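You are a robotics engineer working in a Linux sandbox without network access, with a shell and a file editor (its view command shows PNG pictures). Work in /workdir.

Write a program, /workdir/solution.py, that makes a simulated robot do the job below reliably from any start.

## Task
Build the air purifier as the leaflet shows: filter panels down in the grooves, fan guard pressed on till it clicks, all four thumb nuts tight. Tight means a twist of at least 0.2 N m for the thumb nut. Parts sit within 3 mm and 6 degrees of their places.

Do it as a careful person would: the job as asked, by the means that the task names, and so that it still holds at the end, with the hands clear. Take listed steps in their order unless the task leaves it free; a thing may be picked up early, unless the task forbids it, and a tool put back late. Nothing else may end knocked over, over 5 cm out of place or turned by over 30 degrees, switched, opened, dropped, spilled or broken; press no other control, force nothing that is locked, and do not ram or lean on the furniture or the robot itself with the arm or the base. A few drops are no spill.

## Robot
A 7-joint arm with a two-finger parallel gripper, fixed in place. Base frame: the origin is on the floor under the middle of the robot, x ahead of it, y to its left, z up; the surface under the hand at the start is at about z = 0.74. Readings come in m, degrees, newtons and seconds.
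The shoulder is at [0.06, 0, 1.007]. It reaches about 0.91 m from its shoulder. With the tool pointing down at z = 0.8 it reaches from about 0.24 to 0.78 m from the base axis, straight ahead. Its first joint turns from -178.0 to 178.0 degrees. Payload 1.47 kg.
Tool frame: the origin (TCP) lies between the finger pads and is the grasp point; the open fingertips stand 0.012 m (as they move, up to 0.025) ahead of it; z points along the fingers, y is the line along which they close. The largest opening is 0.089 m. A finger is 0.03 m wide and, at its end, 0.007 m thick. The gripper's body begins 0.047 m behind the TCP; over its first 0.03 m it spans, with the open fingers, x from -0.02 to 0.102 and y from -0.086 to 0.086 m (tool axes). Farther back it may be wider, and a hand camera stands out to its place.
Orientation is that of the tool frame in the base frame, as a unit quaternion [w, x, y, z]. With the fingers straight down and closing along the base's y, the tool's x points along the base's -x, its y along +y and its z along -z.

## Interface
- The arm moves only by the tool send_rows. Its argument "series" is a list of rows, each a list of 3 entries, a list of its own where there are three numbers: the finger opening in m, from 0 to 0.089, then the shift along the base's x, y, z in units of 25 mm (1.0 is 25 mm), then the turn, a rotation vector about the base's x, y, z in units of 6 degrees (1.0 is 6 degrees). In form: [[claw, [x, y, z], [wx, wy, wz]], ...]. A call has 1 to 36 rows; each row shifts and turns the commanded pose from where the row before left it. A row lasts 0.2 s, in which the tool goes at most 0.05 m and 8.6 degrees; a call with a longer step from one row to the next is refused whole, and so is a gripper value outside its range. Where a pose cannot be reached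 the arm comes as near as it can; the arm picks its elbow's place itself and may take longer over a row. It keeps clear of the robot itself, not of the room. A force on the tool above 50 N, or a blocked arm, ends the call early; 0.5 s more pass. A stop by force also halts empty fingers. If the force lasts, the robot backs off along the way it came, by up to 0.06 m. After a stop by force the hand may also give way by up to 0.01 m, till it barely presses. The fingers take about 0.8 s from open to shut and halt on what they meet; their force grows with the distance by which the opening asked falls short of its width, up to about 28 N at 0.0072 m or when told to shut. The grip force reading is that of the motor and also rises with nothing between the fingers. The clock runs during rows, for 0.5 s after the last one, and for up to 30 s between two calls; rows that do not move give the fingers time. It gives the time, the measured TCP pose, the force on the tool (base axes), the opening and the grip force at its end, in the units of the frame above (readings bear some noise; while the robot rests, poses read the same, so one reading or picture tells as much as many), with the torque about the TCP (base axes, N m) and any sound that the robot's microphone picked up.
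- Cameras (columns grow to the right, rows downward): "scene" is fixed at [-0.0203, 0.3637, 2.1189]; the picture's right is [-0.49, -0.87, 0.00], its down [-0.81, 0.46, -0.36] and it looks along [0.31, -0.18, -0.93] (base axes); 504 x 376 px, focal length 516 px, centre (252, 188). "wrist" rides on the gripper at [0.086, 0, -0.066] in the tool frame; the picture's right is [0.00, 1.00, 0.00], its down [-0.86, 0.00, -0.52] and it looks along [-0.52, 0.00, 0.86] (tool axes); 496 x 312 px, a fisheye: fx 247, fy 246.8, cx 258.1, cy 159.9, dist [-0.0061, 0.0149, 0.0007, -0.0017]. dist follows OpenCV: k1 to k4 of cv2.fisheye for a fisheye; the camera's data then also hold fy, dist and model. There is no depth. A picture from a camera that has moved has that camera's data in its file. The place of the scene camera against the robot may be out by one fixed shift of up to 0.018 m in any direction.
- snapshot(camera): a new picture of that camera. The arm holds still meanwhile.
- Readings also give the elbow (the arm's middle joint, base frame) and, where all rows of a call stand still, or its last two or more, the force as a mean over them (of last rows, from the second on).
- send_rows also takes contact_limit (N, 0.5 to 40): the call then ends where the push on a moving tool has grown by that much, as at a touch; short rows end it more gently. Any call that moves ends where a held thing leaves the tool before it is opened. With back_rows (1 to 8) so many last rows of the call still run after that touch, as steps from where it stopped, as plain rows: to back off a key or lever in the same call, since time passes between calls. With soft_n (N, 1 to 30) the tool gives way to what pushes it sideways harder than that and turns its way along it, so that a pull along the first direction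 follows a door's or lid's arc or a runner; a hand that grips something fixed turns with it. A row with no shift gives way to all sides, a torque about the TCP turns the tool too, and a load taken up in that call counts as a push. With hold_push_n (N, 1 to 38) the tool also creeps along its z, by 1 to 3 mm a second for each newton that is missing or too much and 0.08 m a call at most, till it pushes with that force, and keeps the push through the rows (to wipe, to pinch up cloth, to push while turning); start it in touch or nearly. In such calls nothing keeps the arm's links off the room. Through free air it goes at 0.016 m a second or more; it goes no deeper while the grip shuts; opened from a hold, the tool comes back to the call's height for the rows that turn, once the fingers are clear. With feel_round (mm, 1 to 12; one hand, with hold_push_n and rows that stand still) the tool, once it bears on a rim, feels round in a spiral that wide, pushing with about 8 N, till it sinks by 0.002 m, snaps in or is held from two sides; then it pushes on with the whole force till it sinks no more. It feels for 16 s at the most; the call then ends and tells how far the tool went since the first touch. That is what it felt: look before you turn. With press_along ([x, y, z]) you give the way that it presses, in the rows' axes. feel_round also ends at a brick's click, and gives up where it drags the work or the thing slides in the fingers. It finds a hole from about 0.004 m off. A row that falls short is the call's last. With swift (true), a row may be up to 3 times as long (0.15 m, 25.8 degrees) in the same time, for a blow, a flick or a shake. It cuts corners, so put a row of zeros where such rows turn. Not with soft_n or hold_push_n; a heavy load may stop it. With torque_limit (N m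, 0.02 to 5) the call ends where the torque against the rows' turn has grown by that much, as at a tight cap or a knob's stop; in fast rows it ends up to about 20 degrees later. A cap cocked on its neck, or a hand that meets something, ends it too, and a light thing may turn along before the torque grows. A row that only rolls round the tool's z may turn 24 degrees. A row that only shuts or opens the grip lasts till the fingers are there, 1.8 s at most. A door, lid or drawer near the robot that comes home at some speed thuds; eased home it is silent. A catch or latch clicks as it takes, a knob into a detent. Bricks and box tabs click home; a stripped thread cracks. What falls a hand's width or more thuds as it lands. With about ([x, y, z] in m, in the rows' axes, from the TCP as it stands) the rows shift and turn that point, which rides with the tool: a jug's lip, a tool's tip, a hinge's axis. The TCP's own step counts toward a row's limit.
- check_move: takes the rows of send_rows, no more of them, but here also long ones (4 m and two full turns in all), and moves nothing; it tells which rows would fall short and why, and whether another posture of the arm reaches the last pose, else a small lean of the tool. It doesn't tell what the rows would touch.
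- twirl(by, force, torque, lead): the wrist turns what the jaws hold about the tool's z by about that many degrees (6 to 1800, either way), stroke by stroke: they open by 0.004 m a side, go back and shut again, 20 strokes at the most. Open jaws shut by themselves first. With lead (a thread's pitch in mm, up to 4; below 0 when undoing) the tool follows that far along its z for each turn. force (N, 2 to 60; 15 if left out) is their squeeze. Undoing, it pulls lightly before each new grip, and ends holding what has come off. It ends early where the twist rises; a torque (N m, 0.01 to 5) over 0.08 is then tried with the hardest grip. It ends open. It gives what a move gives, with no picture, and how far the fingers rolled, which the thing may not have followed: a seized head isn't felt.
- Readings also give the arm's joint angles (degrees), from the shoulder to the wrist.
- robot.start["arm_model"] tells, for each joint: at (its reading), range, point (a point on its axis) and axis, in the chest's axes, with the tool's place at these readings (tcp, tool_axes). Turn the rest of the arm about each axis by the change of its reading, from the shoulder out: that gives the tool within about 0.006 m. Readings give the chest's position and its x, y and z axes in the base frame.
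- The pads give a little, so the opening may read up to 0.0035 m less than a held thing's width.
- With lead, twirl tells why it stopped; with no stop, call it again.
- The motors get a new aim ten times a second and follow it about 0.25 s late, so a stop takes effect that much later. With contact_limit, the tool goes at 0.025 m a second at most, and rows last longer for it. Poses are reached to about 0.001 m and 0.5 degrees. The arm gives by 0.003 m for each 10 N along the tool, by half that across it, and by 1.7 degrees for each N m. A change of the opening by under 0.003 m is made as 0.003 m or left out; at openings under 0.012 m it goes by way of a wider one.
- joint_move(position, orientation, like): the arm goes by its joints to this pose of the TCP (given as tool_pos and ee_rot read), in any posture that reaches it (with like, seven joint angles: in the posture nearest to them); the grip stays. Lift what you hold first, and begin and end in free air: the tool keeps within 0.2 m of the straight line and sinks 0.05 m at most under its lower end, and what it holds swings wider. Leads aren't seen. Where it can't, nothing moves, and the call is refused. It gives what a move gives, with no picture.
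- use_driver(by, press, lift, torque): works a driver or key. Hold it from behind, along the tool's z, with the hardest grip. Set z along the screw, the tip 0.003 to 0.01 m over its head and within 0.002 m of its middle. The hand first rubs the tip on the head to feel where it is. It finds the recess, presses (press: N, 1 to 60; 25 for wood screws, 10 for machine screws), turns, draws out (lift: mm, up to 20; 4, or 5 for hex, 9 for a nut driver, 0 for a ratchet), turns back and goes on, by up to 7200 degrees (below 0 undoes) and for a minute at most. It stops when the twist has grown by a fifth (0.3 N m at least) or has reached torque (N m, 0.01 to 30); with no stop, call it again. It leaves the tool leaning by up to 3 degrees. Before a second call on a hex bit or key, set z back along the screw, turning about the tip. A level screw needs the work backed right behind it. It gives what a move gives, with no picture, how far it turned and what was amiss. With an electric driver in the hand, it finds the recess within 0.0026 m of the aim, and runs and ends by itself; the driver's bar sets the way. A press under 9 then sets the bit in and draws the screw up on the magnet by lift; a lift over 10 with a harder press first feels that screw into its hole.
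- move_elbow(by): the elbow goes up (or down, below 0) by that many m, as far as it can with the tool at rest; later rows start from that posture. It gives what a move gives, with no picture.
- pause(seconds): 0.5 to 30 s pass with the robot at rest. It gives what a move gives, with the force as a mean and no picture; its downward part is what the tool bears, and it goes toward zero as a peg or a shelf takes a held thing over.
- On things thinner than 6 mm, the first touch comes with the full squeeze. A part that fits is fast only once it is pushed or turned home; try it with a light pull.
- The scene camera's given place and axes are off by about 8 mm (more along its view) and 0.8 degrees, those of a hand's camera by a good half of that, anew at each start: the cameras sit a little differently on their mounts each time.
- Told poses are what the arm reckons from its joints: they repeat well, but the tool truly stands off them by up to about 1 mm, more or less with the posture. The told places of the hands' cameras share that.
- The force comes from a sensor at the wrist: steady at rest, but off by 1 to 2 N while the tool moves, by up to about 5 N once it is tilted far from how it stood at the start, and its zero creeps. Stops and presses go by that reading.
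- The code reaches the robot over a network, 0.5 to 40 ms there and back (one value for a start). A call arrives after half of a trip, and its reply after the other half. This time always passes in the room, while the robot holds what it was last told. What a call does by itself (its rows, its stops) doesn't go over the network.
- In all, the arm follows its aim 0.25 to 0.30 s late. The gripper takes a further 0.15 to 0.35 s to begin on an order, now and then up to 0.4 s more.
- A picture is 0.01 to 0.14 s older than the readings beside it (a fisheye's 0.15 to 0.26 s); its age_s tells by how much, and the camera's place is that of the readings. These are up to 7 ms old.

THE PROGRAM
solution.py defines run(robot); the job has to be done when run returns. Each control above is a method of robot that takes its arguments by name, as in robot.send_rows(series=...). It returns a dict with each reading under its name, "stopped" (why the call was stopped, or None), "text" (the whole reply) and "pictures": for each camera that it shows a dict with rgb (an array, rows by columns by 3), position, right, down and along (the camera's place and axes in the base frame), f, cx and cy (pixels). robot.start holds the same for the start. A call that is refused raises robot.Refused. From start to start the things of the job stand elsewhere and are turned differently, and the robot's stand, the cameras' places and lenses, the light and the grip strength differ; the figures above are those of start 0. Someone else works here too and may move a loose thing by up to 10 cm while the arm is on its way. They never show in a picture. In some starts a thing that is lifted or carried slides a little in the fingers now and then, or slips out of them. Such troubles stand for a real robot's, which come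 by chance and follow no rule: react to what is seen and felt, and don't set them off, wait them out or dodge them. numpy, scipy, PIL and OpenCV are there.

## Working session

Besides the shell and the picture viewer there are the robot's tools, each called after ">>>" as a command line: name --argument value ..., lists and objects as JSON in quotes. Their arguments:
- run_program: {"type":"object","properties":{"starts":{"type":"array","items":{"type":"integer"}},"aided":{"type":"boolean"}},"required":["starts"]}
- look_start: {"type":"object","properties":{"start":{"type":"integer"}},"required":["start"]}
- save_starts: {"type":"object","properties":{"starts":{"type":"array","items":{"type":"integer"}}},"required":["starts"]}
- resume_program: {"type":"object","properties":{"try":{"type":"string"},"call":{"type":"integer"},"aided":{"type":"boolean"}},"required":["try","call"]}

Start 0 reads:
time_s: 0.0
tool_pos: [0.3262, 0.1497, 1.0029]
ee_rot: [0.0, 0.0, 1.0, 0.0]
ft_force: [0.0, 0.0, 0.0]
moment: [0.0, 0.0, 0.0]
width: 0.0889
grip_force: 0.0
joint angles: [52.7, -36.2, -18.8, 141.3, -11.4, 73.8, -139.4]
elbow: [-0.007, -0.116, 1.2729]
chest position: [0.0, 0.0001, 1.0069]
chest axes: [[1.0, -0.0002, 0.0], [0.0002, 1.0, 0.0], [0.0, 0.0, 1.0]]
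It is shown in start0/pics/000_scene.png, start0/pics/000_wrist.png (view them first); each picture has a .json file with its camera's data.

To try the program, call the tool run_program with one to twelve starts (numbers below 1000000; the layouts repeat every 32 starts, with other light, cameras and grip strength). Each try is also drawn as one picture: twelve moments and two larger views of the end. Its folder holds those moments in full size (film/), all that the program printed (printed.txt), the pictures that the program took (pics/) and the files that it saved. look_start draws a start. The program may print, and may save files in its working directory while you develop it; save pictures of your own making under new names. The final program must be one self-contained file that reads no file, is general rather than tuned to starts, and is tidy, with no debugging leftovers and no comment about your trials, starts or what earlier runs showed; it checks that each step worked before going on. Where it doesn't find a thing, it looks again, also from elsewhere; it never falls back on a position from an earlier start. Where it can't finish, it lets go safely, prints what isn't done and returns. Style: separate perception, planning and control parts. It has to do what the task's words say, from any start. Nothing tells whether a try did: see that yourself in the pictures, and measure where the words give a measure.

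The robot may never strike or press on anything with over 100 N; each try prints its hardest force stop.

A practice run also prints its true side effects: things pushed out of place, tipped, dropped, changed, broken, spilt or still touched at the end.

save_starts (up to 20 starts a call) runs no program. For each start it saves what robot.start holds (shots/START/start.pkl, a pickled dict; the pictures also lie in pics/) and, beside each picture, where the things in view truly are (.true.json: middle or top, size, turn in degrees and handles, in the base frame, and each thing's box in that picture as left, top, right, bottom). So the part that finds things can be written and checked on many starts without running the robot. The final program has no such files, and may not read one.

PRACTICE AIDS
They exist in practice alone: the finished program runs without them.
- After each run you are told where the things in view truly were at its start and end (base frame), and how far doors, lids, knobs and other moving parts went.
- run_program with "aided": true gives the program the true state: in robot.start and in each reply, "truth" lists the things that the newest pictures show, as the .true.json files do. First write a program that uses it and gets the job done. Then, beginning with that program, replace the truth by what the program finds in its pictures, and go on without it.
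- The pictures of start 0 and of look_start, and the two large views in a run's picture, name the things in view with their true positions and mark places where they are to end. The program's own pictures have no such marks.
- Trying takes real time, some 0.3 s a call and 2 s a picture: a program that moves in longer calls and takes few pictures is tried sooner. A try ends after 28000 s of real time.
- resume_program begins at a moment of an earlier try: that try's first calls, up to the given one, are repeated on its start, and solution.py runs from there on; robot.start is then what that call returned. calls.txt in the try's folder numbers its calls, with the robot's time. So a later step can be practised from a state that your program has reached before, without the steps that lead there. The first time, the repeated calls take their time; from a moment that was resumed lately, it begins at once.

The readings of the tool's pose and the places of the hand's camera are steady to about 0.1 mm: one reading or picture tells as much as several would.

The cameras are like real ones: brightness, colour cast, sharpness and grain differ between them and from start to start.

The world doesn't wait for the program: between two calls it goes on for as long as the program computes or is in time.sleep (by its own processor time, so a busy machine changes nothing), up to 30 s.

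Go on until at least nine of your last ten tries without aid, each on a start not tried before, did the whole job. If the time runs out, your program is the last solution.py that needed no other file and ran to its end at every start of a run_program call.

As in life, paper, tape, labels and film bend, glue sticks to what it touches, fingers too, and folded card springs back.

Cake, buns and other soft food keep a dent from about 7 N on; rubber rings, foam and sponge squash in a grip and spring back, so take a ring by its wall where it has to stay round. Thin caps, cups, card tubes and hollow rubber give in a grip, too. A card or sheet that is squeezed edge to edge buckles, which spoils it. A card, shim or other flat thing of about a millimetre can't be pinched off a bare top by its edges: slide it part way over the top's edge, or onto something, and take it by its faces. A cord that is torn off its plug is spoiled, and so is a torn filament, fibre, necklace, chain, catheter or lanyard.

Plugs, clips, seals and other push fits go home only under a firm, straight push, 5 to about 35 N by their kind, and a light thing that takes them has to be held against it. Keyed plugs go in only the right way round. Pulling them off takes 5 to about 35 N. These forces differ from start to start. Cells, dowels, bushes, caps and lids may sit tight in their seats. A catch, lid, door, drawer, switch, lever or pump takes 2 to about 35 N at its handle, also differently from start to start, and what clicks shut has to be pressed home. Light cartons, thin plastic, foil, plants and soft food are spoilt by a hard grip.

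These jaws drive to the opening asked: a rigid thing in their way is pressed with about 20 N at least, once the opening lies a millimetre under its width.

```bash
cd /workdir; ls -laR . | head -50; cat start0/pics/*.json; nproc; free -g; python3 -V
```

```text
.:
total 16
drwxr-xr-x  4 agent agent 4096 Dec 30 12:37 .
drwxr-xr-x 22 root  root  4096 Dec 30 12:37 ..
drwxr-xr-x  2 agent agent 4096 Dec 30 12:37 pics
drwxr-xr-x  3 agent agent 4096 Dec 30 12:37 start0

./pics:
total 8
drwxr-xr-x 2 agent agent 4096 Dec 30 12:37 .
drwxr-xr-x 4 agent agent 4096 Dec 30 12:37 ..

./start0:
total 12
drwxr-xr-x 3 agent agent 4096 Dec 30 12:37 .
drwxr-xr-x 4 agent agent 4096 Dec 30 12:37 ..
drwxr-xr-x 2 agent agent 4096 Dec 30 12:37 pics

./start0/pics:
total 544
drwxr-xr-x 2 agent agent   4096 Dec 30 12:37 .
drwxr-xr-x 3 agent agent   4096 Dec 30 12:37 ..
-rw-r--r-- 1 agent agent    198 Jan  1  1970 000_scene.json
-rw-r--r-- 1 agent agent 306662 Jan  1  1970 000_scene.png
-rw-r--r-- 1 agent agent    266 Jan  1  1970 000_wrist.json
-rw-r--r-- 1 agent agent 229514 Jan  1  1970 000_wrist.png
{"position": [-0.0203, 0.3637, 2.1189], "right": [-0.4899, -0.8718, 0.0], "down": [-0.8134, 0.4571, -0.3599], "along": [0.3137, -0.1763, -0.933], "f": 516.5, "cx": 252.0, "cy": 188.0, "age_s": 0.05}{"position": [0.24, 0.15, 1.0697], "right": [-0.0007, 1.0, -0.0], "down": [0.8563, 0.0006, 0.5166], "along": [0.5166, 0.0004, -0.8563], "f": 247.0, "cx": 258.1, "cy": 159.9, "fy": 246.8, "dist": [-0.0061, 0.0149, 0.0007, -0.0017], "model": "fisheye", "age_s": 0.195}2
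               total        used        free      shared  buff/cache   available
Mem:               3           0           3           0           0           3
Swap:              0           0           0
Python 3.13.15
```

View /workdir/start0/pics/000_scene.png

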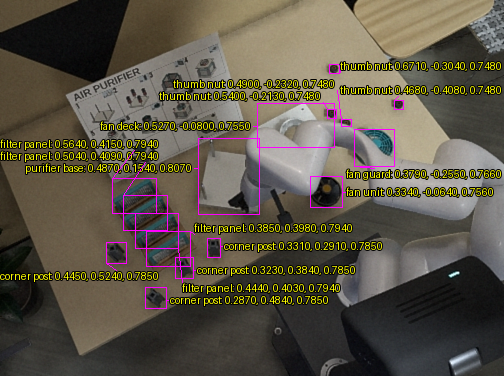

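View /workdir/start0/pics/000_wrist.png

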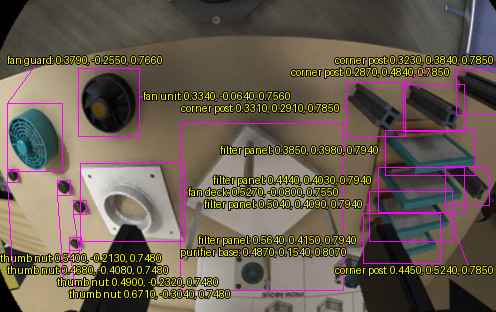

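>>> save_starts --starts '[0,1,2,3,4,5,6,7,8,9,10,11,12,13,14,15]'

```text
shots/0: start.pkl, pics/000_scene.true.json, pics/000_wrist.true.json
shots/1: start.pkl, pics/000_scene.true.json, pics/000_wrist.true.json
shots/2: start.pkl, pics/000_scene.true.json, pics/000_wrist.true.json
shots/3: start.pkl, pics/000_scene.true.json, pics/000_wrist.true.json
shots/4: start.pkl, pics/000_scene.true.json, pics/000_wrist.true.json
shots/5: start.pkl, pics/000_scene.true.json, pics/000_wrist.true.json
shots/6: start.pkl, pics/000_scene.true.json, pics/000_wrist.true.json
shots/7: start.pkl, pics/000_scene.true.json, pics/000_wrist.true.json
shots/8: start.pkl, pics/000_scene.true.json, pics/000_wrist.true.json
shots/9: start.pkl, pics/000_scene.true.json, pics/000_wrist.true.json
shots/10: start.pkl, pics/000_scene.true.json, pics/000_wrist.true.json
shots/11: start.pkl, pics/000_scene.true.json, pics/000_wrist.true.json
shots/12: start.pkl, pics/000_scene.true.json, pics/000_wrist.true.json
shots/13: start.pkl, pics/000_scene.true.json, pics/000_wrist.true.json
shots/14: start.pkl, pics/000_scene.true.json, pics/000_wrist.true.json
shots/15: start.pkl, pics/000_scene.true.json, pics/000_wrist.true.json
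```

```bash
cd /workdir; ls -R . | head -40; cat shots/0/pics/*true.json; pip list 2>/dev/null; which gcc g++ cc
```

```text
.:
pics
shots
start0

./pics:

./shots:
0
1
10
11
12
13
14
15
2
3
4
5
6
7
8
9

./shots/0:
pics
start.pkl

./shots/0/pics:
000_scene.json
000_scene.png
000_scene.true.json
000_wrist.json
000_wrist.png
000_wrist.true.json

./shots/1:
pics
start.pkl
{"time_s": 0.0, "things": [{"name": "purifier base", "centre": [0.487, 0.154, 0.807], "size": [0.168, 0.168, 0.134], "yaw": -38.0, "tilt": 0, "foot_top_z": [0.74, 0.874], "box": [198, 138, 259, 214]}, {"name": "corner post", "centre": [0.445, 0.524, 0.785], "size": [0.028, 0.028, 0.09], "yaw": -14.0, "tilt": 0, "foot_top_z": [0.74, 0.83], "box": [106, 242, 126, 263]}, {"name": "corner post", "centre": [0.287, 0.484, 0.785], "size": [0.028, 0.028, 0.09], "yaw": 28.0, "tilt": 0, "foot_top_z": [0.74, 0.83], "box": [145, 287, 166, 308]}, {"name": "corner post", "centre": [0.331, 0.291, 0.785], "size": [0.028, 0.028, 0.09], "yaw": -116.0, "tilt": 0, "foot_top_z": [0.74, 0.83], "box": [207, 238, 220, 257]}, {"name": "corner post", "centre": [0.323, 0.384, 0.785], "size": [0.028, 0.028, 0.09], "yaw": 175.0, "tilt": 0, "foot_top_z": [0.74, 0.83], "box": [175, 257, 193, 278]}, {"name": "filter panel", "centre": [0.385, 0.398, 0.794], "size": [0.113, 0.012, 0.089], "yaw": -85.0, "tilt": 0, "foot_top_z": [0.75, 0.839], "box": [146, 231, 190, 266]}, {"name": "filter panel", "centre": [0.444, 0.403, 0.794], "size": [0.113, 0.012, 0.089], "yaw": -85.0, "tilt": 0, "foot_top_z": [0.75, 0.839], "box": [135, 213, 178, 248]}, {"name": "filter panel", "centre": [0.504, 0.409, 0.794], "size": [0.113, 0.012, 0.089], "yaw": -85.0, "tilt": 0, "foot_top_z": [0.75, 0.839], "box": [123, 195, 167, 230]}, {"name": "filter panel", "centre":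 [0.564, 0.415, 0.794], "size": [0.113, 0.012, 0.089], "yaw": -85.0, "tilt": 0, "foot_top_z": [0.75, 0.839], "box": [112, 178, 156, 213]}, {"name": "fan deck", "centre": [0.527, -0.08, 0.755], "size": [0.168, 0.168, 0.03], "yaw": -88.0, "tilt": 0, "foot_top_z": [0.74, 0.77], "box": [257, 103, 334, 147]}, {"name": "fan unit", "centre": [0.334, -0.064, 0.756], "size": [0.088, 0.088, 0.033], "yaw": -102.0, "tilt": 0, "foot_top_z": [0.74, 0.773], "box": [310, 176, 342, 207]}, {"name": "fan guard", "centre": [0.379, -0.255, 0.766], "size": [0.107, 0.107, 0.052], "yaw": 118.0, "tilt": 0, "foot_top_z": [0.74, 0.792], "box": [354, 129, 394, 166]}, {"name": "thumb nut", "centre": [0.54, -0.213, 0.748], "size": [0.027, 0.027, 0.016], "yaw": -178.0, "tilt": 0, "foot_top_z": [0.74, 0.756], "box": [327, 109, 336, 118]}, {"name": "thumb nut", "centre": [0.468, -0.408, 0.748], "size": [0.027, 0.027, 0.016], "yaw": -112.0, "tilt": 0, "foot_top_z": [0.74, 0.756], "box": [394, 100, 403, 109]}, {"name": "thumb nut", "centre": [0.49, -0.232, 0.748], "size": [0.027, 0.027, 0.016], "yaw": -61.0, "tilt": 0, "foot_top_z": [0.74, 0.756], "box": [341, 119, 351, 126]}, {"name": "thumb nut", "centre": [0.671, -0.304, 0.748], "size": [0.027, 0.027, 0.016], "yaw": 95.0, "tilt": 0, "foot_top_z": [0.74, 0.756], "box": [329, 64, 339, 73]}]}{"time_s": 0.0, "things": [{"name": "purifier base", "centre": [0.487, 0.154, 0.807], "size": [0.168, 0.168, 0.134], "yaw": -38.0, "tilt": 0, "foot_top_z": [0.74, 0.874], "box": [180, 123, 343, 290]}, {"name": "corner post", "centre": [0.445, 0.524, 0.785], "size": [0.028, 0.028, 0.09], "yaw": -14.0, "tilt": 0, "foot_top_z": [0.74, 0.83], "box": [445, 166, 489, 205]}, {"name": "corner post", "centre": [0.287, 0.484, 0.785], "size": [0.028, 0.028, 0.09], "yaw": 28.0, "tilt":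 0, "foot_top_z": [0.74, 0.83], "box": [456, 68, 512, 115]}, {"name": "corner post", "centre": [0.331, 0.291, 0.785], "size": [0.028, 0.028, 0.09], "yaw": -116.0, "tilt": 0, "foot_top_z": [0.74, 0.83], "box": [346, 82, 405, 136]}, {"name": "corner post", "centre": [0.323, 0.384, 0.785], "size": [0.028, 0.028, 0.09], "yaw": 175.0, "tilt": 0, "foot_top_z": [0.74, 0.83], "box": [403, 84, 464, 131]}, {"name": "filter panel", "centre": [0.385, 0.398, 0.794], "size": [0.113, 0.012, 0.089], "yaw": -85.0, "tilt": 0, "foot_top_z": [0.75, 0.839], "box": [385, 130, 475, 175]}, {"name": "filter panel", "centre": [0.444, 0.403, 0.794], "size": [0.113, 0.012, 0.089], "yaw": -85.0, "tilt": 0, "foot_top_z": [0.75, 0.839], "box": [378, 167, 464, 212]}, {"name": "filter panel", "centre": [0.504, 0.409, 0.794], "size": [0.113, 0.012, 0.089], "yaw": -85.0, "tilt": 0, "foot_top_z": [0.75, 0.839], "box": [369, 191, 452, 241]}, {"name": "filter panel", "centre": [0.564, 0.415, 0.794], "size": [0.113, 0.012, 0.089], "yaw": -85.0, "tilt": 0, "foot_top_z": [0.75, 0.839], "box": [363, 213, 440, 263]}, {"name": "fan deck", "centre": [0.527, -0.08, 0.755], "size": [0.168, 0.168, 0.03], "yaw": -88.0, "tilt": 0, "foot_top_z": [0.74, 0.77], "box": [80, 163, 184, 241]}, {"name": "fan unit", "centre": [0.334, -0.064, 0.756], "size": [0.088, 0.088, 0.033], "yaw": -102.0, "tilt": 0, "foot_top_z": [0.74, 0.773], "box": [78, 68, 139, 136]}, {"name": "fan guard", "centre": [0.379, -0.255, 0.766], "size": [0.107, 0.107, 0.052], "yaw": 118.0, "tilt": 0, "foot_top_z": [0.74, 0.792], "box": [7, 103, 62, 171]}, {"name": "thumb nut", "centre": [0.54, -0.213, 0.748], "size": [0.027, 0.027, 0.016], "yaw": -178.0, "tilt": 0, "foot_top_z": [0.74, 0.756], "box": [73, 200, 86, 214]}, {"name": "thumb nut", "centre": [0.468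, -0.408, 0.748], "size": [0.027, 0.027, 0.016], "yaw": -112.0, "tilt": 0, "foot_top_z": [0.74, 0.756], "box": [7, 169, 18, 182]}, {"name": "thumb nut", "centre": [0.49, -0.232, 0.748], "size": [0.027, 0.027, 0.016], "yaw": -61.0, "tilt": 0, "foot_top_z": [0.74, 0.756], "box": [57, 180, 70, 195]}, {"name": "thumb nut", "centre": [0.671, -0.304, 0.748], "size": [0.027, 0.027, 0.016], "yaw": 95.0, "tilt": 0, "foot_top_z": [0.74, 0.756], "box": [69, 237, 81, 250]}]}which: no gcc in (/usr/local/sbin:/usr/local/bin:/usr/sbin:/usr/bin:/sbin:/bin)
which: no g++ in (/usr/local/sbin:/usr/local/bin:/usr/sbin:/usr/bin:/sbin:/bin)
which: no cc in (/usr/local/sbin:/usr/local/bin:/usr/sbin:/usr/bin:/sbin:/bin)
```

```bash
cd /workdir; python3 -c "
import pickle, numpy, scipy, cv2, PIL
print(numpy.__version__, scipy.__version__, cv2.__version__, PIL.__version__)
s=pickle.load(open('shots/0/start.pkl','rb'))
for k,v in s.items():
    if k=='pictures':
        for c,p in v.items(): print(c,{a:(b.shape if a=='rgb' else b) for a,b in p.items()})
    else: print(k, v)
"
mkdir -p tmp
python3 -c "
from PIL import Image
W=Image.new('RGB',(504*4,376*4))
for i in range(16):
    W.paste(Image.open(f'/workdir/shots/{i}/pics/000_scene.png'),((i%4)*504,(i//4)*376))
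W.save('/workdir/tmp/scenes.png')
Image.open('/workdir/shots/0/pics/000_wrist.png').resize((1488,936),Image.LANCZOS).save('/workdir/tmp/w0.png')
Image.open('/workdir/shots/0/pics/000_scene.png').resize((1512,1128),Image.LANCZOS).save('/workdir/tmp/s0.png')
"
```

```text
2.3.5 1.16.1 4.12.0 12.3.0
stopped None
text time_s: 0.0
tool_pos: [0.3262, 0.1497, 1.0029]
ee_rot: [0.0, 0.0, 1.0, 0.0]
ft_force: [0.0, 0.0, 0.0]
moment: [0.0, 0.0, 0.0]
width: 0.0889
grip_force: 0.0
joint angles: [52.7, -36.2, -18.8, 141.3, -11.4, 73.8, -139.4]
elbow: [-0.007, -0.116, 1.2729]
chest position: [0.0, 0.0001, 1.0069]
chest axes: [[1.0, -0.0002, 0.0], [0.0002, 1.0, 0.0], [0.0, 0.0, 1.0]]
time_s 0.0
tool_pos [0.3262, 0.1497, 1.0029]
ee_rot [0.0, 0.0, 1.0, 0.0]
ft_force [0.0, 0.0, 0.0]
moment [0.0, 0.0, 0.0]
width 0.0889
grip_force 0.0
joint angles [52.7, -36.2, -18.8, 141.3, -11.4, 73.8, -139.4]
elbow [-0.007, -0.116, 1.2729]
chest position [0.0, 0.0001, 1.0069]
chest axes [[1.0, -0.0002, 0.0], [0.0002, 1.0, 0.0], [0.0, 0.0, 1.0]]
scene {'position': array([-0.0203,  0.3637,  2.1189]), 'right': array([-0.4899, -0.8718,  0.    ]), 'down': array([-0.8134,  0.4571, -0.3599]), 'along': array([ 0.3137, -0.1763, -0.933 ]), 'f': 516.5, 'cx': 252.0, 'cy': 188.0, 'age_s': 0.05, 'rgb': (376, 504, 3)}
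wrist {'position': array([0.24  , 0.15  , 1.0697]), 'right': array([-7.e-04,  1.e+00, -0.e+00]), 'down': array([8.563e-01, 6.000e-04, 5.166e-01]), 'along': array([ 5.166e-01,  4.000e-04, -8.563e-01]), 'f': 247.0, 'cx': 258.1, 'cy': 159.9, 'fy': 246.8, 'dist': array([-0.0061,  0.0149,  0.0007, -0.0017]), 'model': 'fisheye', 'age_s': 0.195, 'rgb': (312, 496, 3)}
arm_model {'at': [52.72, -36.16, -18.76, 141.26, -11.4, 73.77, -139.38], 'range': [[-175.0, 175.0], [-116.0, 118.0], [-175.0, 175.0], [-3.0, 181.0], [-175.0, 175.0], [-95.0, 178.0], [-175.0, 175.0]], 'point': [[0.06, 0.0, 0.0], [0.06, 0.0, 0.0], [-0.0447, -0.1376, 0.2365], [-0.007, -0.1159, 0.2659], [0.2687, 0.1004, 0.2429], [0.2687, 0.1004, 0.2429], [0.3264, 0.1499, 0.1458]], 'axis': [[0.0, 0.0, 1.0], [-0.7957, 0.6057, 0.0], [-0.3574, -0.4695, 0.8073], [-0.5962, 0.7801, 0.1898], [0.7287, 0.625, -0.2801], [-0.651, 0.759, 0.0], [-0.0005, -0.0004, -1.0]], 'slides': [False, False, False, False, False, False, False], 'tcp': [0.3263, 0.1498, -0.004], 'tool_axes': [[-1.0, -0.0001, 0.0005], [-0.0001, 1.0, -0.0004], [-0.0005, -0.0004, -1.0]]}
```

View /workdir/tmp/scenes.png

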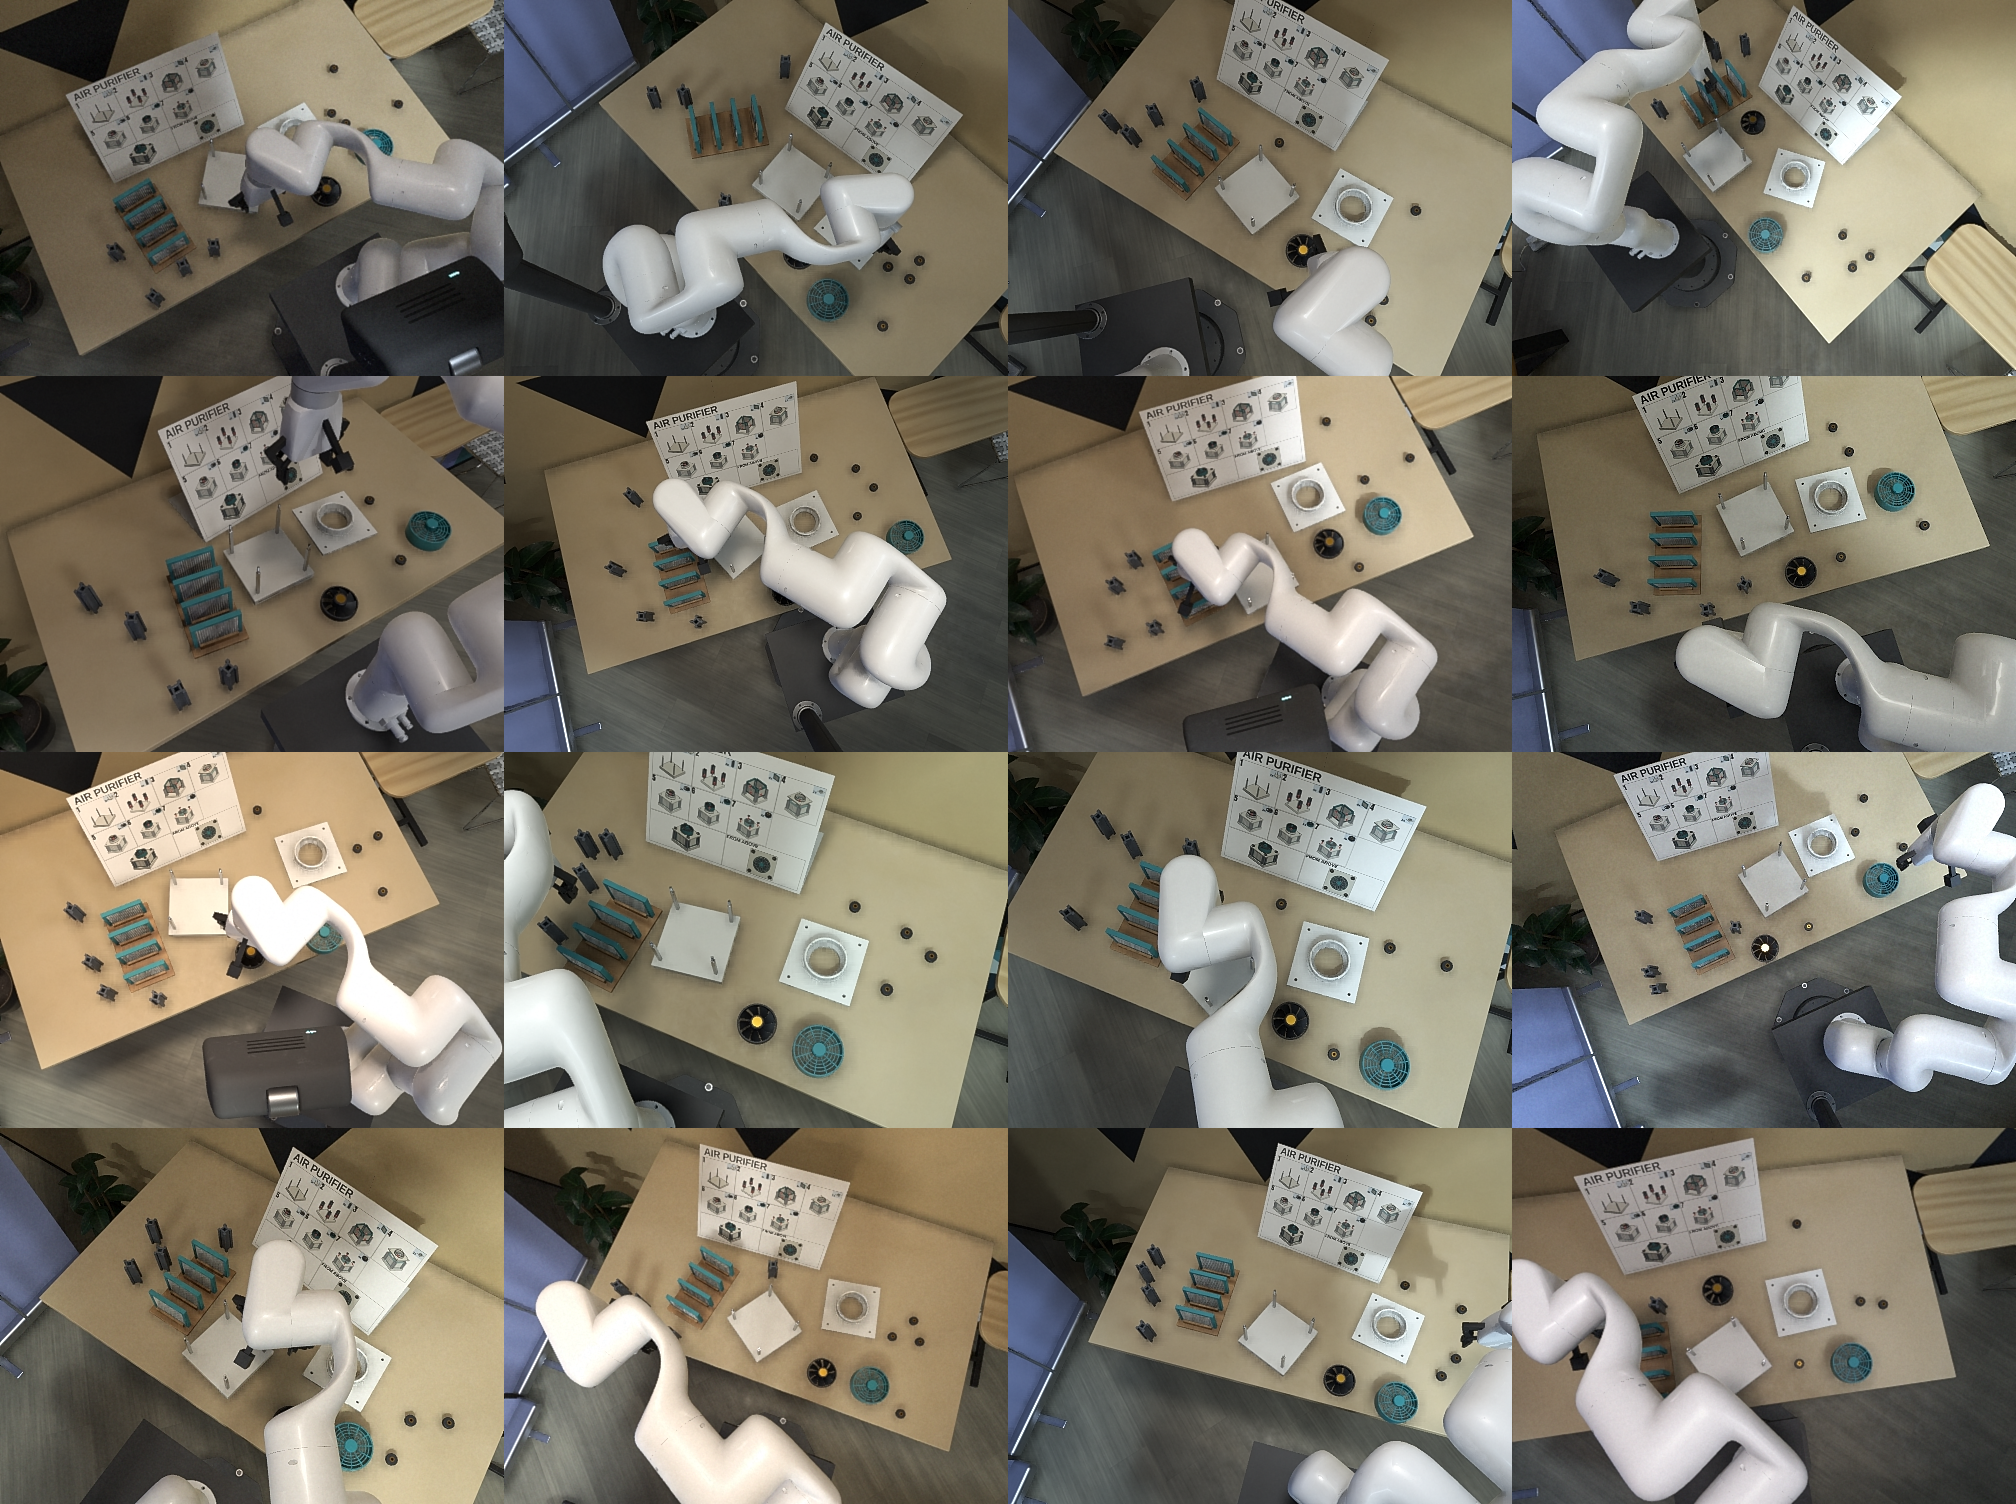

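View /workdir/tmp/w0.png

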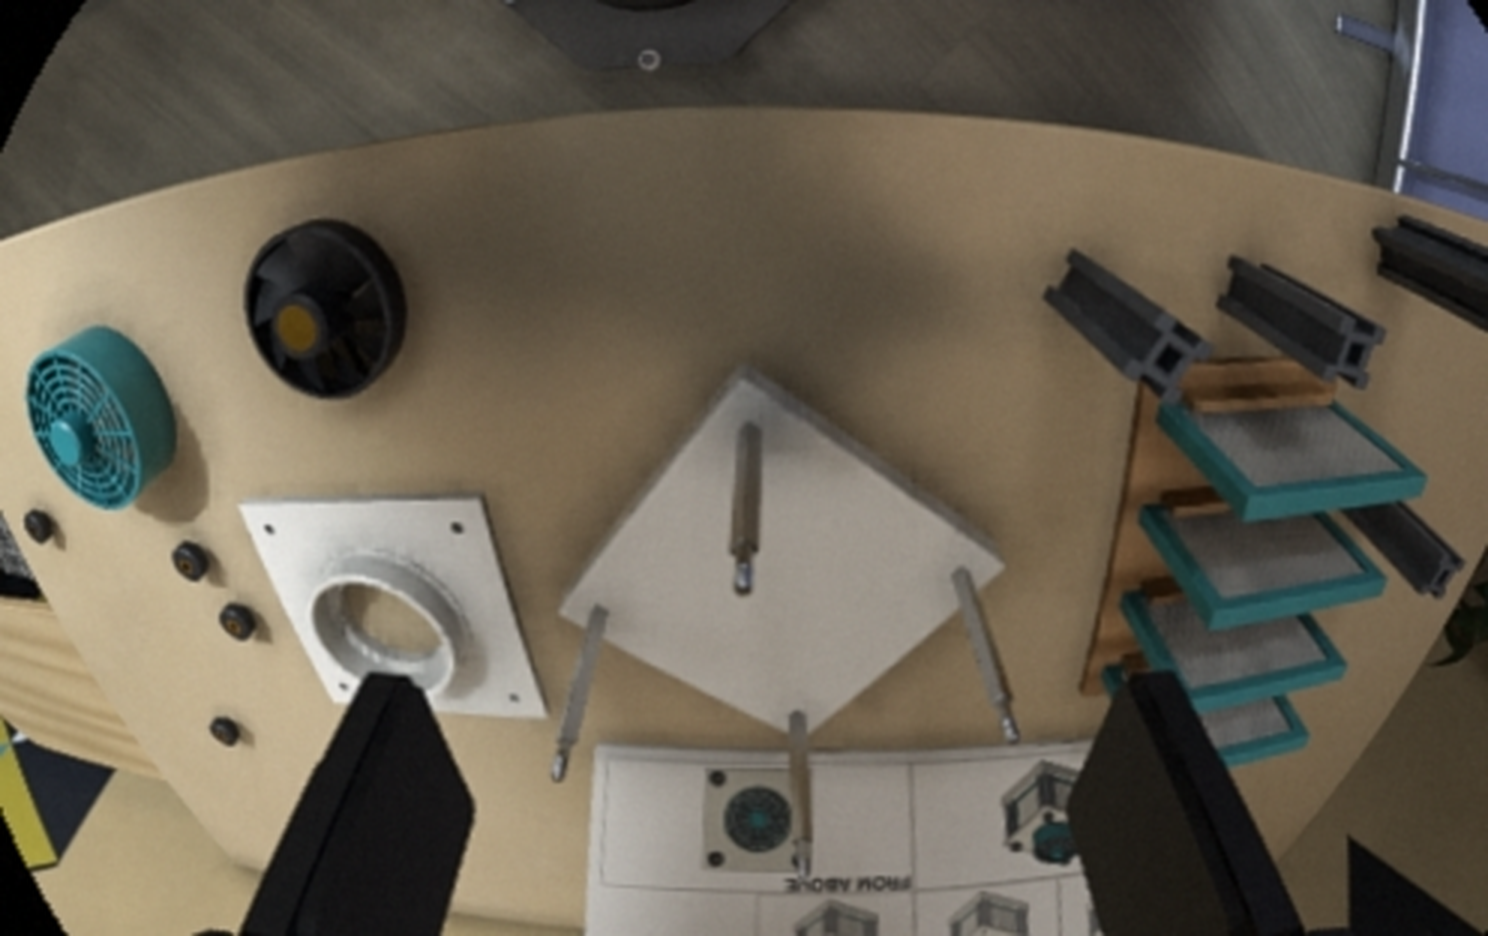

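View /workdir/tmp/s0.png

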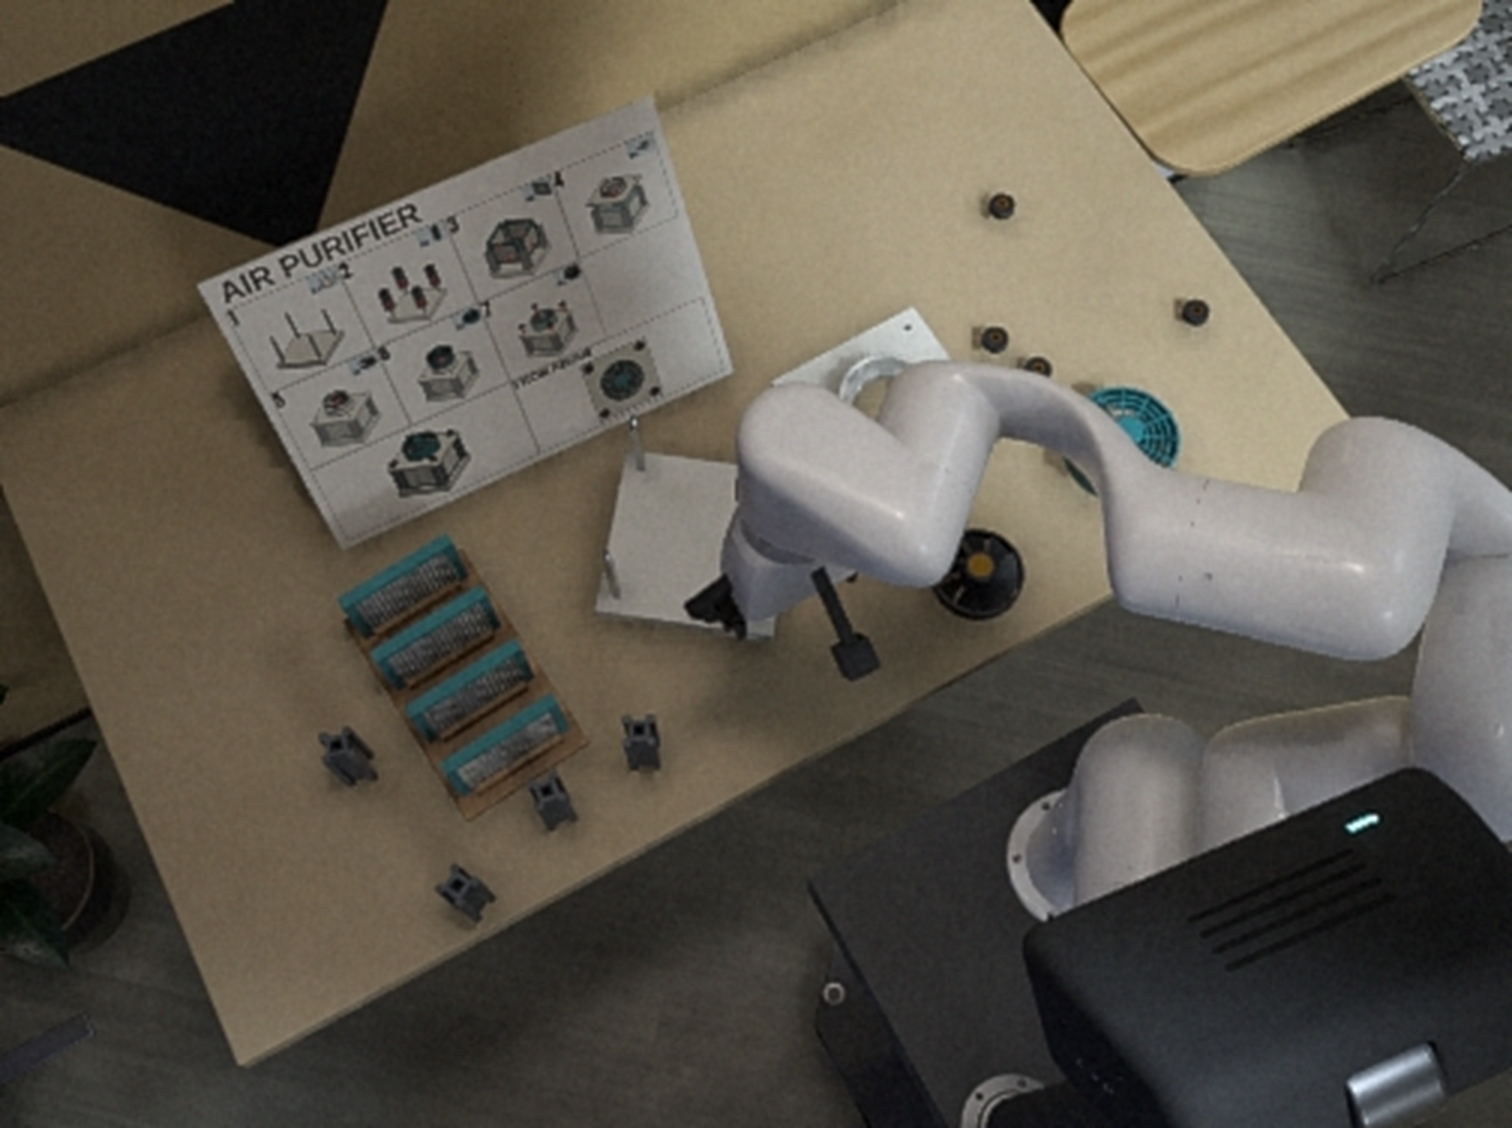

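```bash
cd /workdir; python3 -c "
import json,pickle
for i in range(16):
    s=pickle.load(open(f'shots/{i}/start.pkl','rb'))
    T={}
    for c in ['scene','wrist']:
        for t in json.load(open(f'shots/{i}/pics/000_{c}.true.json'))['things']:
            T[(t['name'],tuple(t['centre']))]=t
    print(i,s['tool_pos'],s['ee_rot'],s['joint angles'],s['chest position'], s['pictures']['wrist']['f'],s['pictures']['wrist']['rgb'].shape, s['pictures']['scene']['position'])
    out={}
    for (n,c),t in T.items():
        out.setdefault(n,[]).append((c[0],c[1],t['yaw']))
        out.setdefault('sz',set()).add((n[:8],tuple(t['size']),t['foot_top_z'][0]))
    if i<3: print(out['sz'])
    else: print(hash(frozenset((a,b) for a,b,c in out['sz']))%1000, set(c for a,b,c in out['sz']))
    print('   ',' | '.join(n.split()[-1]+' '+' '.join('%.2f,%.2f,%d'%v for v in out[n]) for n in out if n!='sz'))
"
```

```text
0 [0.3262, 0.1497, 1.0029] [0.0, 0.0, 1.0, 0.0] [52.7, -36.2, -18.8, 141.3, -11.4, 73.8, -139.4] [0.0, 0.0001, 1.0069] 247.0 (312, 496, 3) [-0.0203  0.3637  2.1189]
{('fan unit', (0.088, 0.088, 0.033), 0.74), ('fan guar', (0.107, 0.107, 0.052), 0.74), ('thumb nu', (0.027, 0.027, 0.016), 0.74), ('purifier', (0.168, 0.168, 0.134), 0.74), ('corner p', (0.028, 0.028, 0.09), 0.74), ('filter p', (0.113, 0.012, 0.089), 0.75), ('fan deck', (0.168, 0.168, 0.03), 0.74)}
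    base 0.49,0.15,-38 | post 0.45,0.52,-14 0.29,0.48,28 0.33,0.29,-116 0.32,0.38,175 | panel 0.39,0.40,-85 0.44,0.40,-85 0.50,0.41,-85 0.56,0.41,-85 | deck 0.53,-0.08,-88 | unit 0.33,-0.06,-102 | guard 0.38,-0.26,118 | nut 0.54,-0.21,-178 0.47,-0.41,-112 0.49,-0.23,-61 0.67,-0.30,95
1 [0.4493, -0.1658, 1.0427] [0.0, 0.0, 1.0, 0.0] [-48.9, -11.9, 23.3, 116.0, 4.8, 75.0, 152.7] [-0.0, 0.0, 1.0069] 247.0 (312, 496, 3) [ 0.0965 -0.2189  2.1416]
{('fan unit', (0.088, 0.088, 0.033), 0.74), ('fan guar', (0.107, 0.107, 0.052), 0.74), ('thumb nu', (0.027, 0.027, 0.016), 0.74), ('purifier', (0.168, 0.168, 0.134), 0.74), ('corner p', (0.028, 0.028, 0.09), 0.74), ('filter p', (0.113, 0.012, 0.089), 0.75), ('fan deck', (0.168, 0.168, 0.03), 0.74)}
    base 0.51,0.08,98 | post 0.32,0.15,122 0.74,0.35,138 0.38,0.54,52 0.45,0.48,-85 | panel 0.40,0.38,-122 0.45,0.34,-122 0.50,0.31,-122 0.55,0.28,-122 | deck 0.54,-0.14,-87 | unit 0.38,-0.08,-90 | guard 0.34,-0.22,-117 | nut 0.60,-0.32,97 0.53,-0.27,-73 0.54,-0.33,-148 0.40,-0.36,176
2 [0.4529, 0.1105, 1.0542] [0.0, 0.001, 1.0, 0.001] [91.8, -34.0, -58.7, 115.4, -28.6, 84.6, -138.9] [-0.0, 0.0, 1.0069] 247.0 (312, 496, 3) [0.3406 0.1092 1.8109]
{('fan unit', (0.088, 0.088, 0.033), 0.74), ('fan guar', (0.107, 0.107, 0.052), 0.74), ('thumb nu', (0.027, 0.027, 0.016), 0.74), ('purifier', (0.168, 0.168, 0.134), 0.74), ('corner p', (0.028, 0.028, 0.09), 0.74), ('filter p', (0.113, 0.012, 0.089), 0.75), ('fan deck', (0.168, 0.168, 0.03), 0.74)}
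    base 0.39,0.39,25 | post 0.04,0.69,39 0.30,0.73,-70 0.16,0.68,-87 0.09,0.63,-41 | panel 0.18,0.49,-54 0.23,0.52,-54 0.27,0.56,-54 0.32,0.59,-54 | deck 0.64,0.29,-45 | unit 0.47,0.21,118 | guard 0.57,0.11,-59 | nut 0.80,0.24,-80 0.59,-0.00,125 0.49,0.52,-126 0.64,0.04,12
3 [0.4504, 0.2051, 1.0144] [0.0, 0.0, 1.0, -0.001] [40.4, -7.1, -12.0, 116.6, -1.6, 70.4, -150.9] [-0.0001, 0.0002, 1.0071] 247.0 (312, 496, 3) [ 0.2402 -0.3216  1.7873]
408 {0.74, 0.75}
    base 0.37,0.09,89 | post 0.33,0.35,-61 0.72,0.35,74 0.54,0.40,73 0.62,0.41,96 | panel 0.42,0.28,-96 0.48,0.28,-96 0.54,0.27,-96 0.60,0.26,-96 | deck 0.53,-0.13,-58 | unit 0.55,0.11,-57 | guard 0.32,-0.22,10 | nut 0.46,-0.47,-143 0.33,-0.40,93 0.53,-0.48,-7 0.51,-0.38,-108
4 [0.4302, -0.0317, 1.0729] [0.0, 0.0, 1.0, 0.0] [74.7, -47.0, -52.6, 117.6, -35.7, 94.4, -150.3] [-0.0003, -0.0, 1.0071] 247.0 (312, 496, 3) [-0.0065  0.3617  1.6119]
408 {0.74, 0.75}
    base 0.46,0.02,-91 | post 0.44,0.37,-116 0.26,0.35,-179 0.56,0.43,39 0.24,0.24,-69 | panel 0.34,0.22,-98 0.40,0.21,-98 0.46,0.20,-98 0.52,0.19,-98 | deck 0.49,-0.21,-95 | unit 0.28,-0.07,-9 | guard 0.33,-0.40,-178 | nut 0.68,-0.34,-72 0.30,-0.28,-125 0.63,-0.37,-6 0.50,-0.34,94
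5 [0.4369, 0.307, 1.0163] [0.0, 0.0, 1.0, 0.0] [36.2, 1.6, 3.0, 106.9, -0.1, 71.5, -140.7] [0.0002, -0.0001, 1.007] 247.0 (312, 496, 3) [0.1724 0.2329 1.8576]
408 {0.74, 0.75}
    base 0.46,0.22,-156 | post 0.49,0.60,-60 0.70,0.49,42 0.32,0.55,-15 0.26,0.40,-152 | panel 0.33,0.41,-90 0.39,0.41,-90 0.45,0.41,-90 0.51,0.41,-90 | deck 0.47,-0.01,7 | unit 0.27,0.12,-121 | guard 0.32,-0.30,-20 | nut 0.59,-0.24,-148 0.43,-0.18,-99 0.51,-0.27,55 0.67,-0.12,-112
6 [0.1705, 0.4305, 0.9989] [0.0, 0.0, 1.0, 0.0] [73.0, -5.9, 2.4, 118.1, 0.3, 67.8, -104.7] [0.0001, 0.0001, 1.007] 247.0 (312, 496, 3) [-0.0204  0.2054  2.1966]
408 {0.74, 0.75}
    base 0.28,0.34,-127 | post -0.05,0.63,-172 0.17,0.68,134 0.02,0.54,-135 0.09,0.69,48 | panel 0.13,0.45,-40 0.17,0.50,-40 0.20,0.54,-40 0.24,0.59,-40 | deck 0.55,0.30,-43 | unit 0.44,0.19,-133 | guard 0.57,0.08,-41 | nut 0.67,0.16,143 0.41,0.09,178 0.80,0.34,135 0.79,0.06,-61
7 [0.2236, 0.2912, 1.0512] [0.0, 0.0, 1.0, 0.0] [61.3, -28.4, -0.5, 129.8, -0.2, 78.6, -119.1] [-0.0, -0.0, 1.0069] 247.0 (312, 496, 3) [0.225  0.2214 1.816 ]
408 {0.74, 0.75}
    base 0.56,0.15,11 | post 0.38,0.23,137 0.34,0.34,174 0.39,0.51,-102 0.50,0.58,-52 | panel 0.43,0.41,-104 0.49,0.39,-104 0.55,0.38,-104 0.61,0.36,-104 | deck 0.56,-0.08,-91 | unit 0.38,0.07,-163 | guard 0.53,-0.26,-30 | nut 0.39,-0.06,-78 0.69,-0.18,78 0.41,-0.31,15 0.78,-0.15,176
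8 [0.1708, 0.3127, 1.0871] [0.0, -0.001, 1.0, 0.001] [68.1, -28.3, 1.7, 123.9, 0.9, 84.4, -110.5] [-0.0001, 0.0002, 1.0069] 247.0 (312, 496, 3) [-0.0883  0.2251  2.1531]
408 {0.74, 0.75}
    base 0.28,0.52,113 | post -0.04,0.64,-179 0.02,0.71,-85 -0.00,0.51,-173 0.13,0.82,-178 | panel 0.05,0.56,-45 0.09,0.61,-45 0.13,0.65,-45 0.18,0.69,-45 | deck 0.56,0.28,-139 | unit 0.21,0.33,64 | guard 0.34,0.16,6 | nut 0.62,0.16,78 0.69,0.12,-108 0.63,0.48,54 0.52,0.05,-59
9 [0.3747, 0.2713, 1.0775] [0.0, 0.0, 1.0, 0.0] [44.2, -12.3, -3.0, 111.8, -0.7, 80.5, -138.6] [-0.0002, -0.0001, 1.0069] 247.0 (312, 496, 3) [ 0.1608 -0.1915  1.7959]
408 {0.74, 0.75}
    base 0.48,0.08,8 | post 0.36,0.38,160 0.62,0.37,164 0.51,0.38,60 0.60,0.43,6 | panel 0.32,0.27,-94 0.38,0.27,-94 0.44,0.26,-94 0.50,0.26,-94 | deck 0.55,-0.22,-88 | unit 0.35,-0.13,83 | guard 0.35,-0.27,-80 | nut 0.69,-0.37,146 0.54,-0.37,36 0.65,-0.44,22 0.71,-0.24,-78
10 [0.4117, 0.2114, 1.0229] [0.0, 0.0, 1.0, 0.0] [54.7, -14.1, -21.3, 121.4, -5.3, 71.9, -144.4] [-0.0001, -0.0001, 1.0069] 247.0 (312, 496, 3) [0.2113 0.0423 1.8733]
408 {0.74, 0.75}
    base 0.41,0.22,-116 | post 0.39,0.58,-31 0.66,0.39,95 0.62,0.53,-42 0.64,0.62,68 | panel 0.38,0.41,-90 0.44,0.41,-90 0.50,0.41,-90 0.56,0.41,-90 | deck 0.53,-0.03,-84 | unit 0.36,0.01,49 | guard 0.34,-0.23,0 | nut 0.61,-0.16,8 0.32,-0.12,100 0.62,0.13,5 0.62,-0.30,-21
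11 [0.4385, -0.305, 1.019] [0.001, 0.0, 1.0, 0.0] [-35.4, 1.5, -3.5, 106.6, 0.1, 71.9, 141.0] [-0.0, -0.0, 1.007] 247.0 (312, 496, 3) [0.3096 0.1698 1.8994]
408 {0.74, 0.75}
    base 0.59,0.02,-172 | post 0.50,0.19,-28 0.65,0.44,-20 0.42,0.48,171 0.48,0.48,-177 | panel 0.44,0.29,-89 0.50,0.30,-89 0.56,0.30,-89 0.62,0.30,-89 | deck 0.65,-0.18,-91 | unit 0.41,0.13,-91 | guard 0.46,-0.30,176 | nut 0.64,-0.30,33 0.74,-0.38,107 0.41,-0.03,-89 0.53,-0.42,-62
12 [0.4205, 0.0215, 1.0294] [-0.001, 0.0, 1.0, 0.0] [78.8, -48.6, -53.3, 126.2, -37.0, 88.4, -141.5] [-0.0001, 0.0, 1.0068] 247.0 (312, 496, 3) [ 0.1525 -0.1177  1.8228]
408 {0.74, 0.75}
    base 0.41,0.14,-100 | post 0.45,0.48,44 0.53,0.43,22 0.59,0.51,118 0.68,0.33,78 | panel 0.42,0.32,-90 0.48,0.32,-90 0.54,0.32,-90 0.60,0.32,-90 | deck 0.55,-0.14,-91 | unit 0.35,-0.09,49 | guard 0.38,-0.23,-87 | nut 0.51,-0.33,-61 0.41,-0.33,73 0.63,-0.01,169 0.56,-0.41,163
13 [0.2798, 0.4434, 1.084] [0.0, 0.0, 1.0, 0.0] [63.2, 3.3, 0.5, 93.8, -0.1, 82.9, -116.3] [-0.0001, -0.0001, 1.0072] 247.0 (312, 496, 3) [0.2605 0.1449 1.8571]
408 {0.74, 0.75}
    base 0.48,0.20,54 | post 0.35,0.45,-109 0.41,0.58,157 0.43,0.65,56 0.65,0.23,-157 | panel 0.43,0.44,-102 0.49,0.43,-102 0.55,0.41,-102 0.61,0.40,-102 | deck 0.62,-0.04,-81 | unit 0.40,-0.01,-159 | guard 0.41,-0.15,-157 | nut 0.65,-0.23,-97 0.36,-0.27,-120 0.59,-0.27,91 0.58,-0.18,-153
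14 [0.4708, -0.2504, 1.0027] [0.0, 0.001, 1.0, 0.0] [-25.9, 1.0, -5.5, 109.9, 0.1, 69.1, 148.7] [-0.0002, -0.0, 1.0071] 247.0 (312, 496, 3) [0.0758 0.1662 1.8577]
408 {0.74, 0.75}
    base 0.46,0.22,-24 | post 0.55,0.67,50 0.48,0.62,-30 0.37,0.59,167 0.61,0.65,-109 | panel 0.45,0.46,-91 0.51,0.46,-91 0.57,0.46,-91 0.63,0.46,-91 | deck 0.58,-0.09,-103 | unit 0.38,0.03,-99 | guard 0.36,-0.13,-70 | nut 0.53,-0.28,-97 0.47,-0.25,-131 0.73,-0.12,81 0.69,-0.29,-82
15 [0.4312, 0.2882, 1.0039] [0.0, 0.0, 1.0, 0.0] [37.3, -1.2, 0.5, 112.2, 0.0, 69.0, -142.2] [-0.0, 0.0001, 1.0071] 247.0 (312, 496, 3) [ 0.2261 -0.0149  1.8093]
408 {0.74, 0.75}
    base 0.34,0.04,118 | post 0.46,0.36,-42 0.27,0.37,-174 0.57,0.37,-147 0.51,0.20,-107 | panel 0.27,0.25,-88 0.33,0.25,-88 0.39,0.25,-88 0.45,0.26,-88 | deck 0.48,-0.18,-85 | unit 0.54,0.04,-72 | guard 0.29,-0.29,88 | nut 0.44,-0.42,-5 0.45,-0.35,-75 0.30,-0.15,101 0.71,-0.21,19
```

>>> look_start --start 9

```text
time_s: 0.0
tool_pos: [0.3747, 0.2713, 1.0775]
ee_rot: [0.0, 0.0, 1.0, 0.0]
ft_force: [0.0, 0.0, 0.0]
moment: [0.0, 0.0, 0.0]
width: 0.0887
grip_force: 0.1
joint angles: [44.2, -12.3, -3.0, 111.8, -0.7, 80.5, -138.6]
elbow: [0.0541, -0.0102, 1.3039]
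chest position: [-0.0002, -0.0001, 1.0069]
chest axes: [[1.0, -0.0002, 0.0], [0.0002, 1.0, 0.0], [0.0, 0.0, 1.0]]
pictures: runs/002_start9/pics/000_scene.png, runs/002_start9/pics/000_wrist.png
```

```bash
cd /workdir; cat > solution.py <<'EOF'
import numpy as np
from scipy.spatial.transform import Rotation as Rot

def q2R(q): return Rot.from_quat([q[1],q[2],q[3],q[0]]).as_matrix()
def R2q(R):
    q=Rot.from_matrix(R).as_quat(); return [float(q[3]),float(q[0]),float(q[1]),float(q[2])]
def down(yaw, pitch=0):
    R=np.array([[-1,0,0],[0,1,0],[0,0,-1.]])
    return Rot.from_euler('z',yaw,degrees=True).as_matrix()@Rot.from_euler('y',-pitch,degrees=True).as_matrix()@R

class A:
    def __init__(s,robot):
        s.r=robot; s.last=robot.start; s.w=0.089
    def go(s,p,R,**kw):
        p0=np.array(s.last['tool_pos']); R0=q2R(s.last['ee_rot'])
        d=np.array(p)-p0; rv=np.degrees(Rot.from_matrix(R@R0.T).as_rotvec())
        n=int(max(1,np.ceil(np.linalg.norm(d)/0.04),np.ceil(np.linalg.norm(rv)/8)))
        rows=[[s.w,(d/n/0.025).tolist(),(rv/n/6).tolist()]]*n+[[s.w,[0,0,0],[0,0,0]]]*2
        s.last=s.r.send_rows(series=rows,**kw)
        print(s.last['text'], list(s.last.keys()), list(s.last.get('pictures',{}).keys()))
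        return s.last

def run(robot):
    a=A(robot)
    print(robot.start.get('truth'))
    a.go([0.50,0.08,1.08],down(0,0))
    r=robot.snapshot(camera='wrist'); print(r['text'])
    a.go([0.60,0.08,1.0],down(0,15))
    r=robot.snapshot(camera='wrist')
    a.go([0.60,0.18,1.02],down(0,15))
    r=robot.snapshot(camera='wrist')
    a.go([0.60,-0.02,1.02],down(0,15))
    r=robot.snapshot(camera='wrist')
    r=robot.snapshot(camera='scene')
EOF
```

```text
(no output)
```

View /workdir/runs/002_start9/pics/000_scene.png

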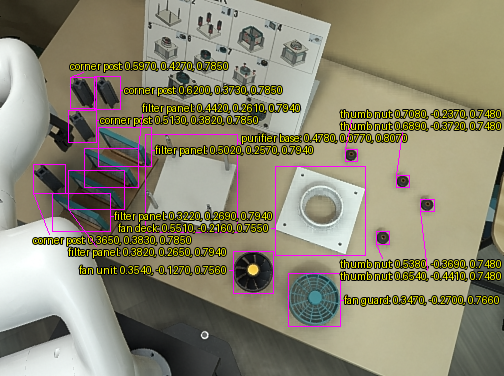

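```bash
cd /workdir; python3 -c "
from PIL import Image
Image.open('/workdir/shots/9/pics/000_scene.png').crop((130,0,350,160)).resize((1540,1120),Image.LANCZOS).save('/workdir/tmp/s0.png')
"
```

```text
(no output)
```

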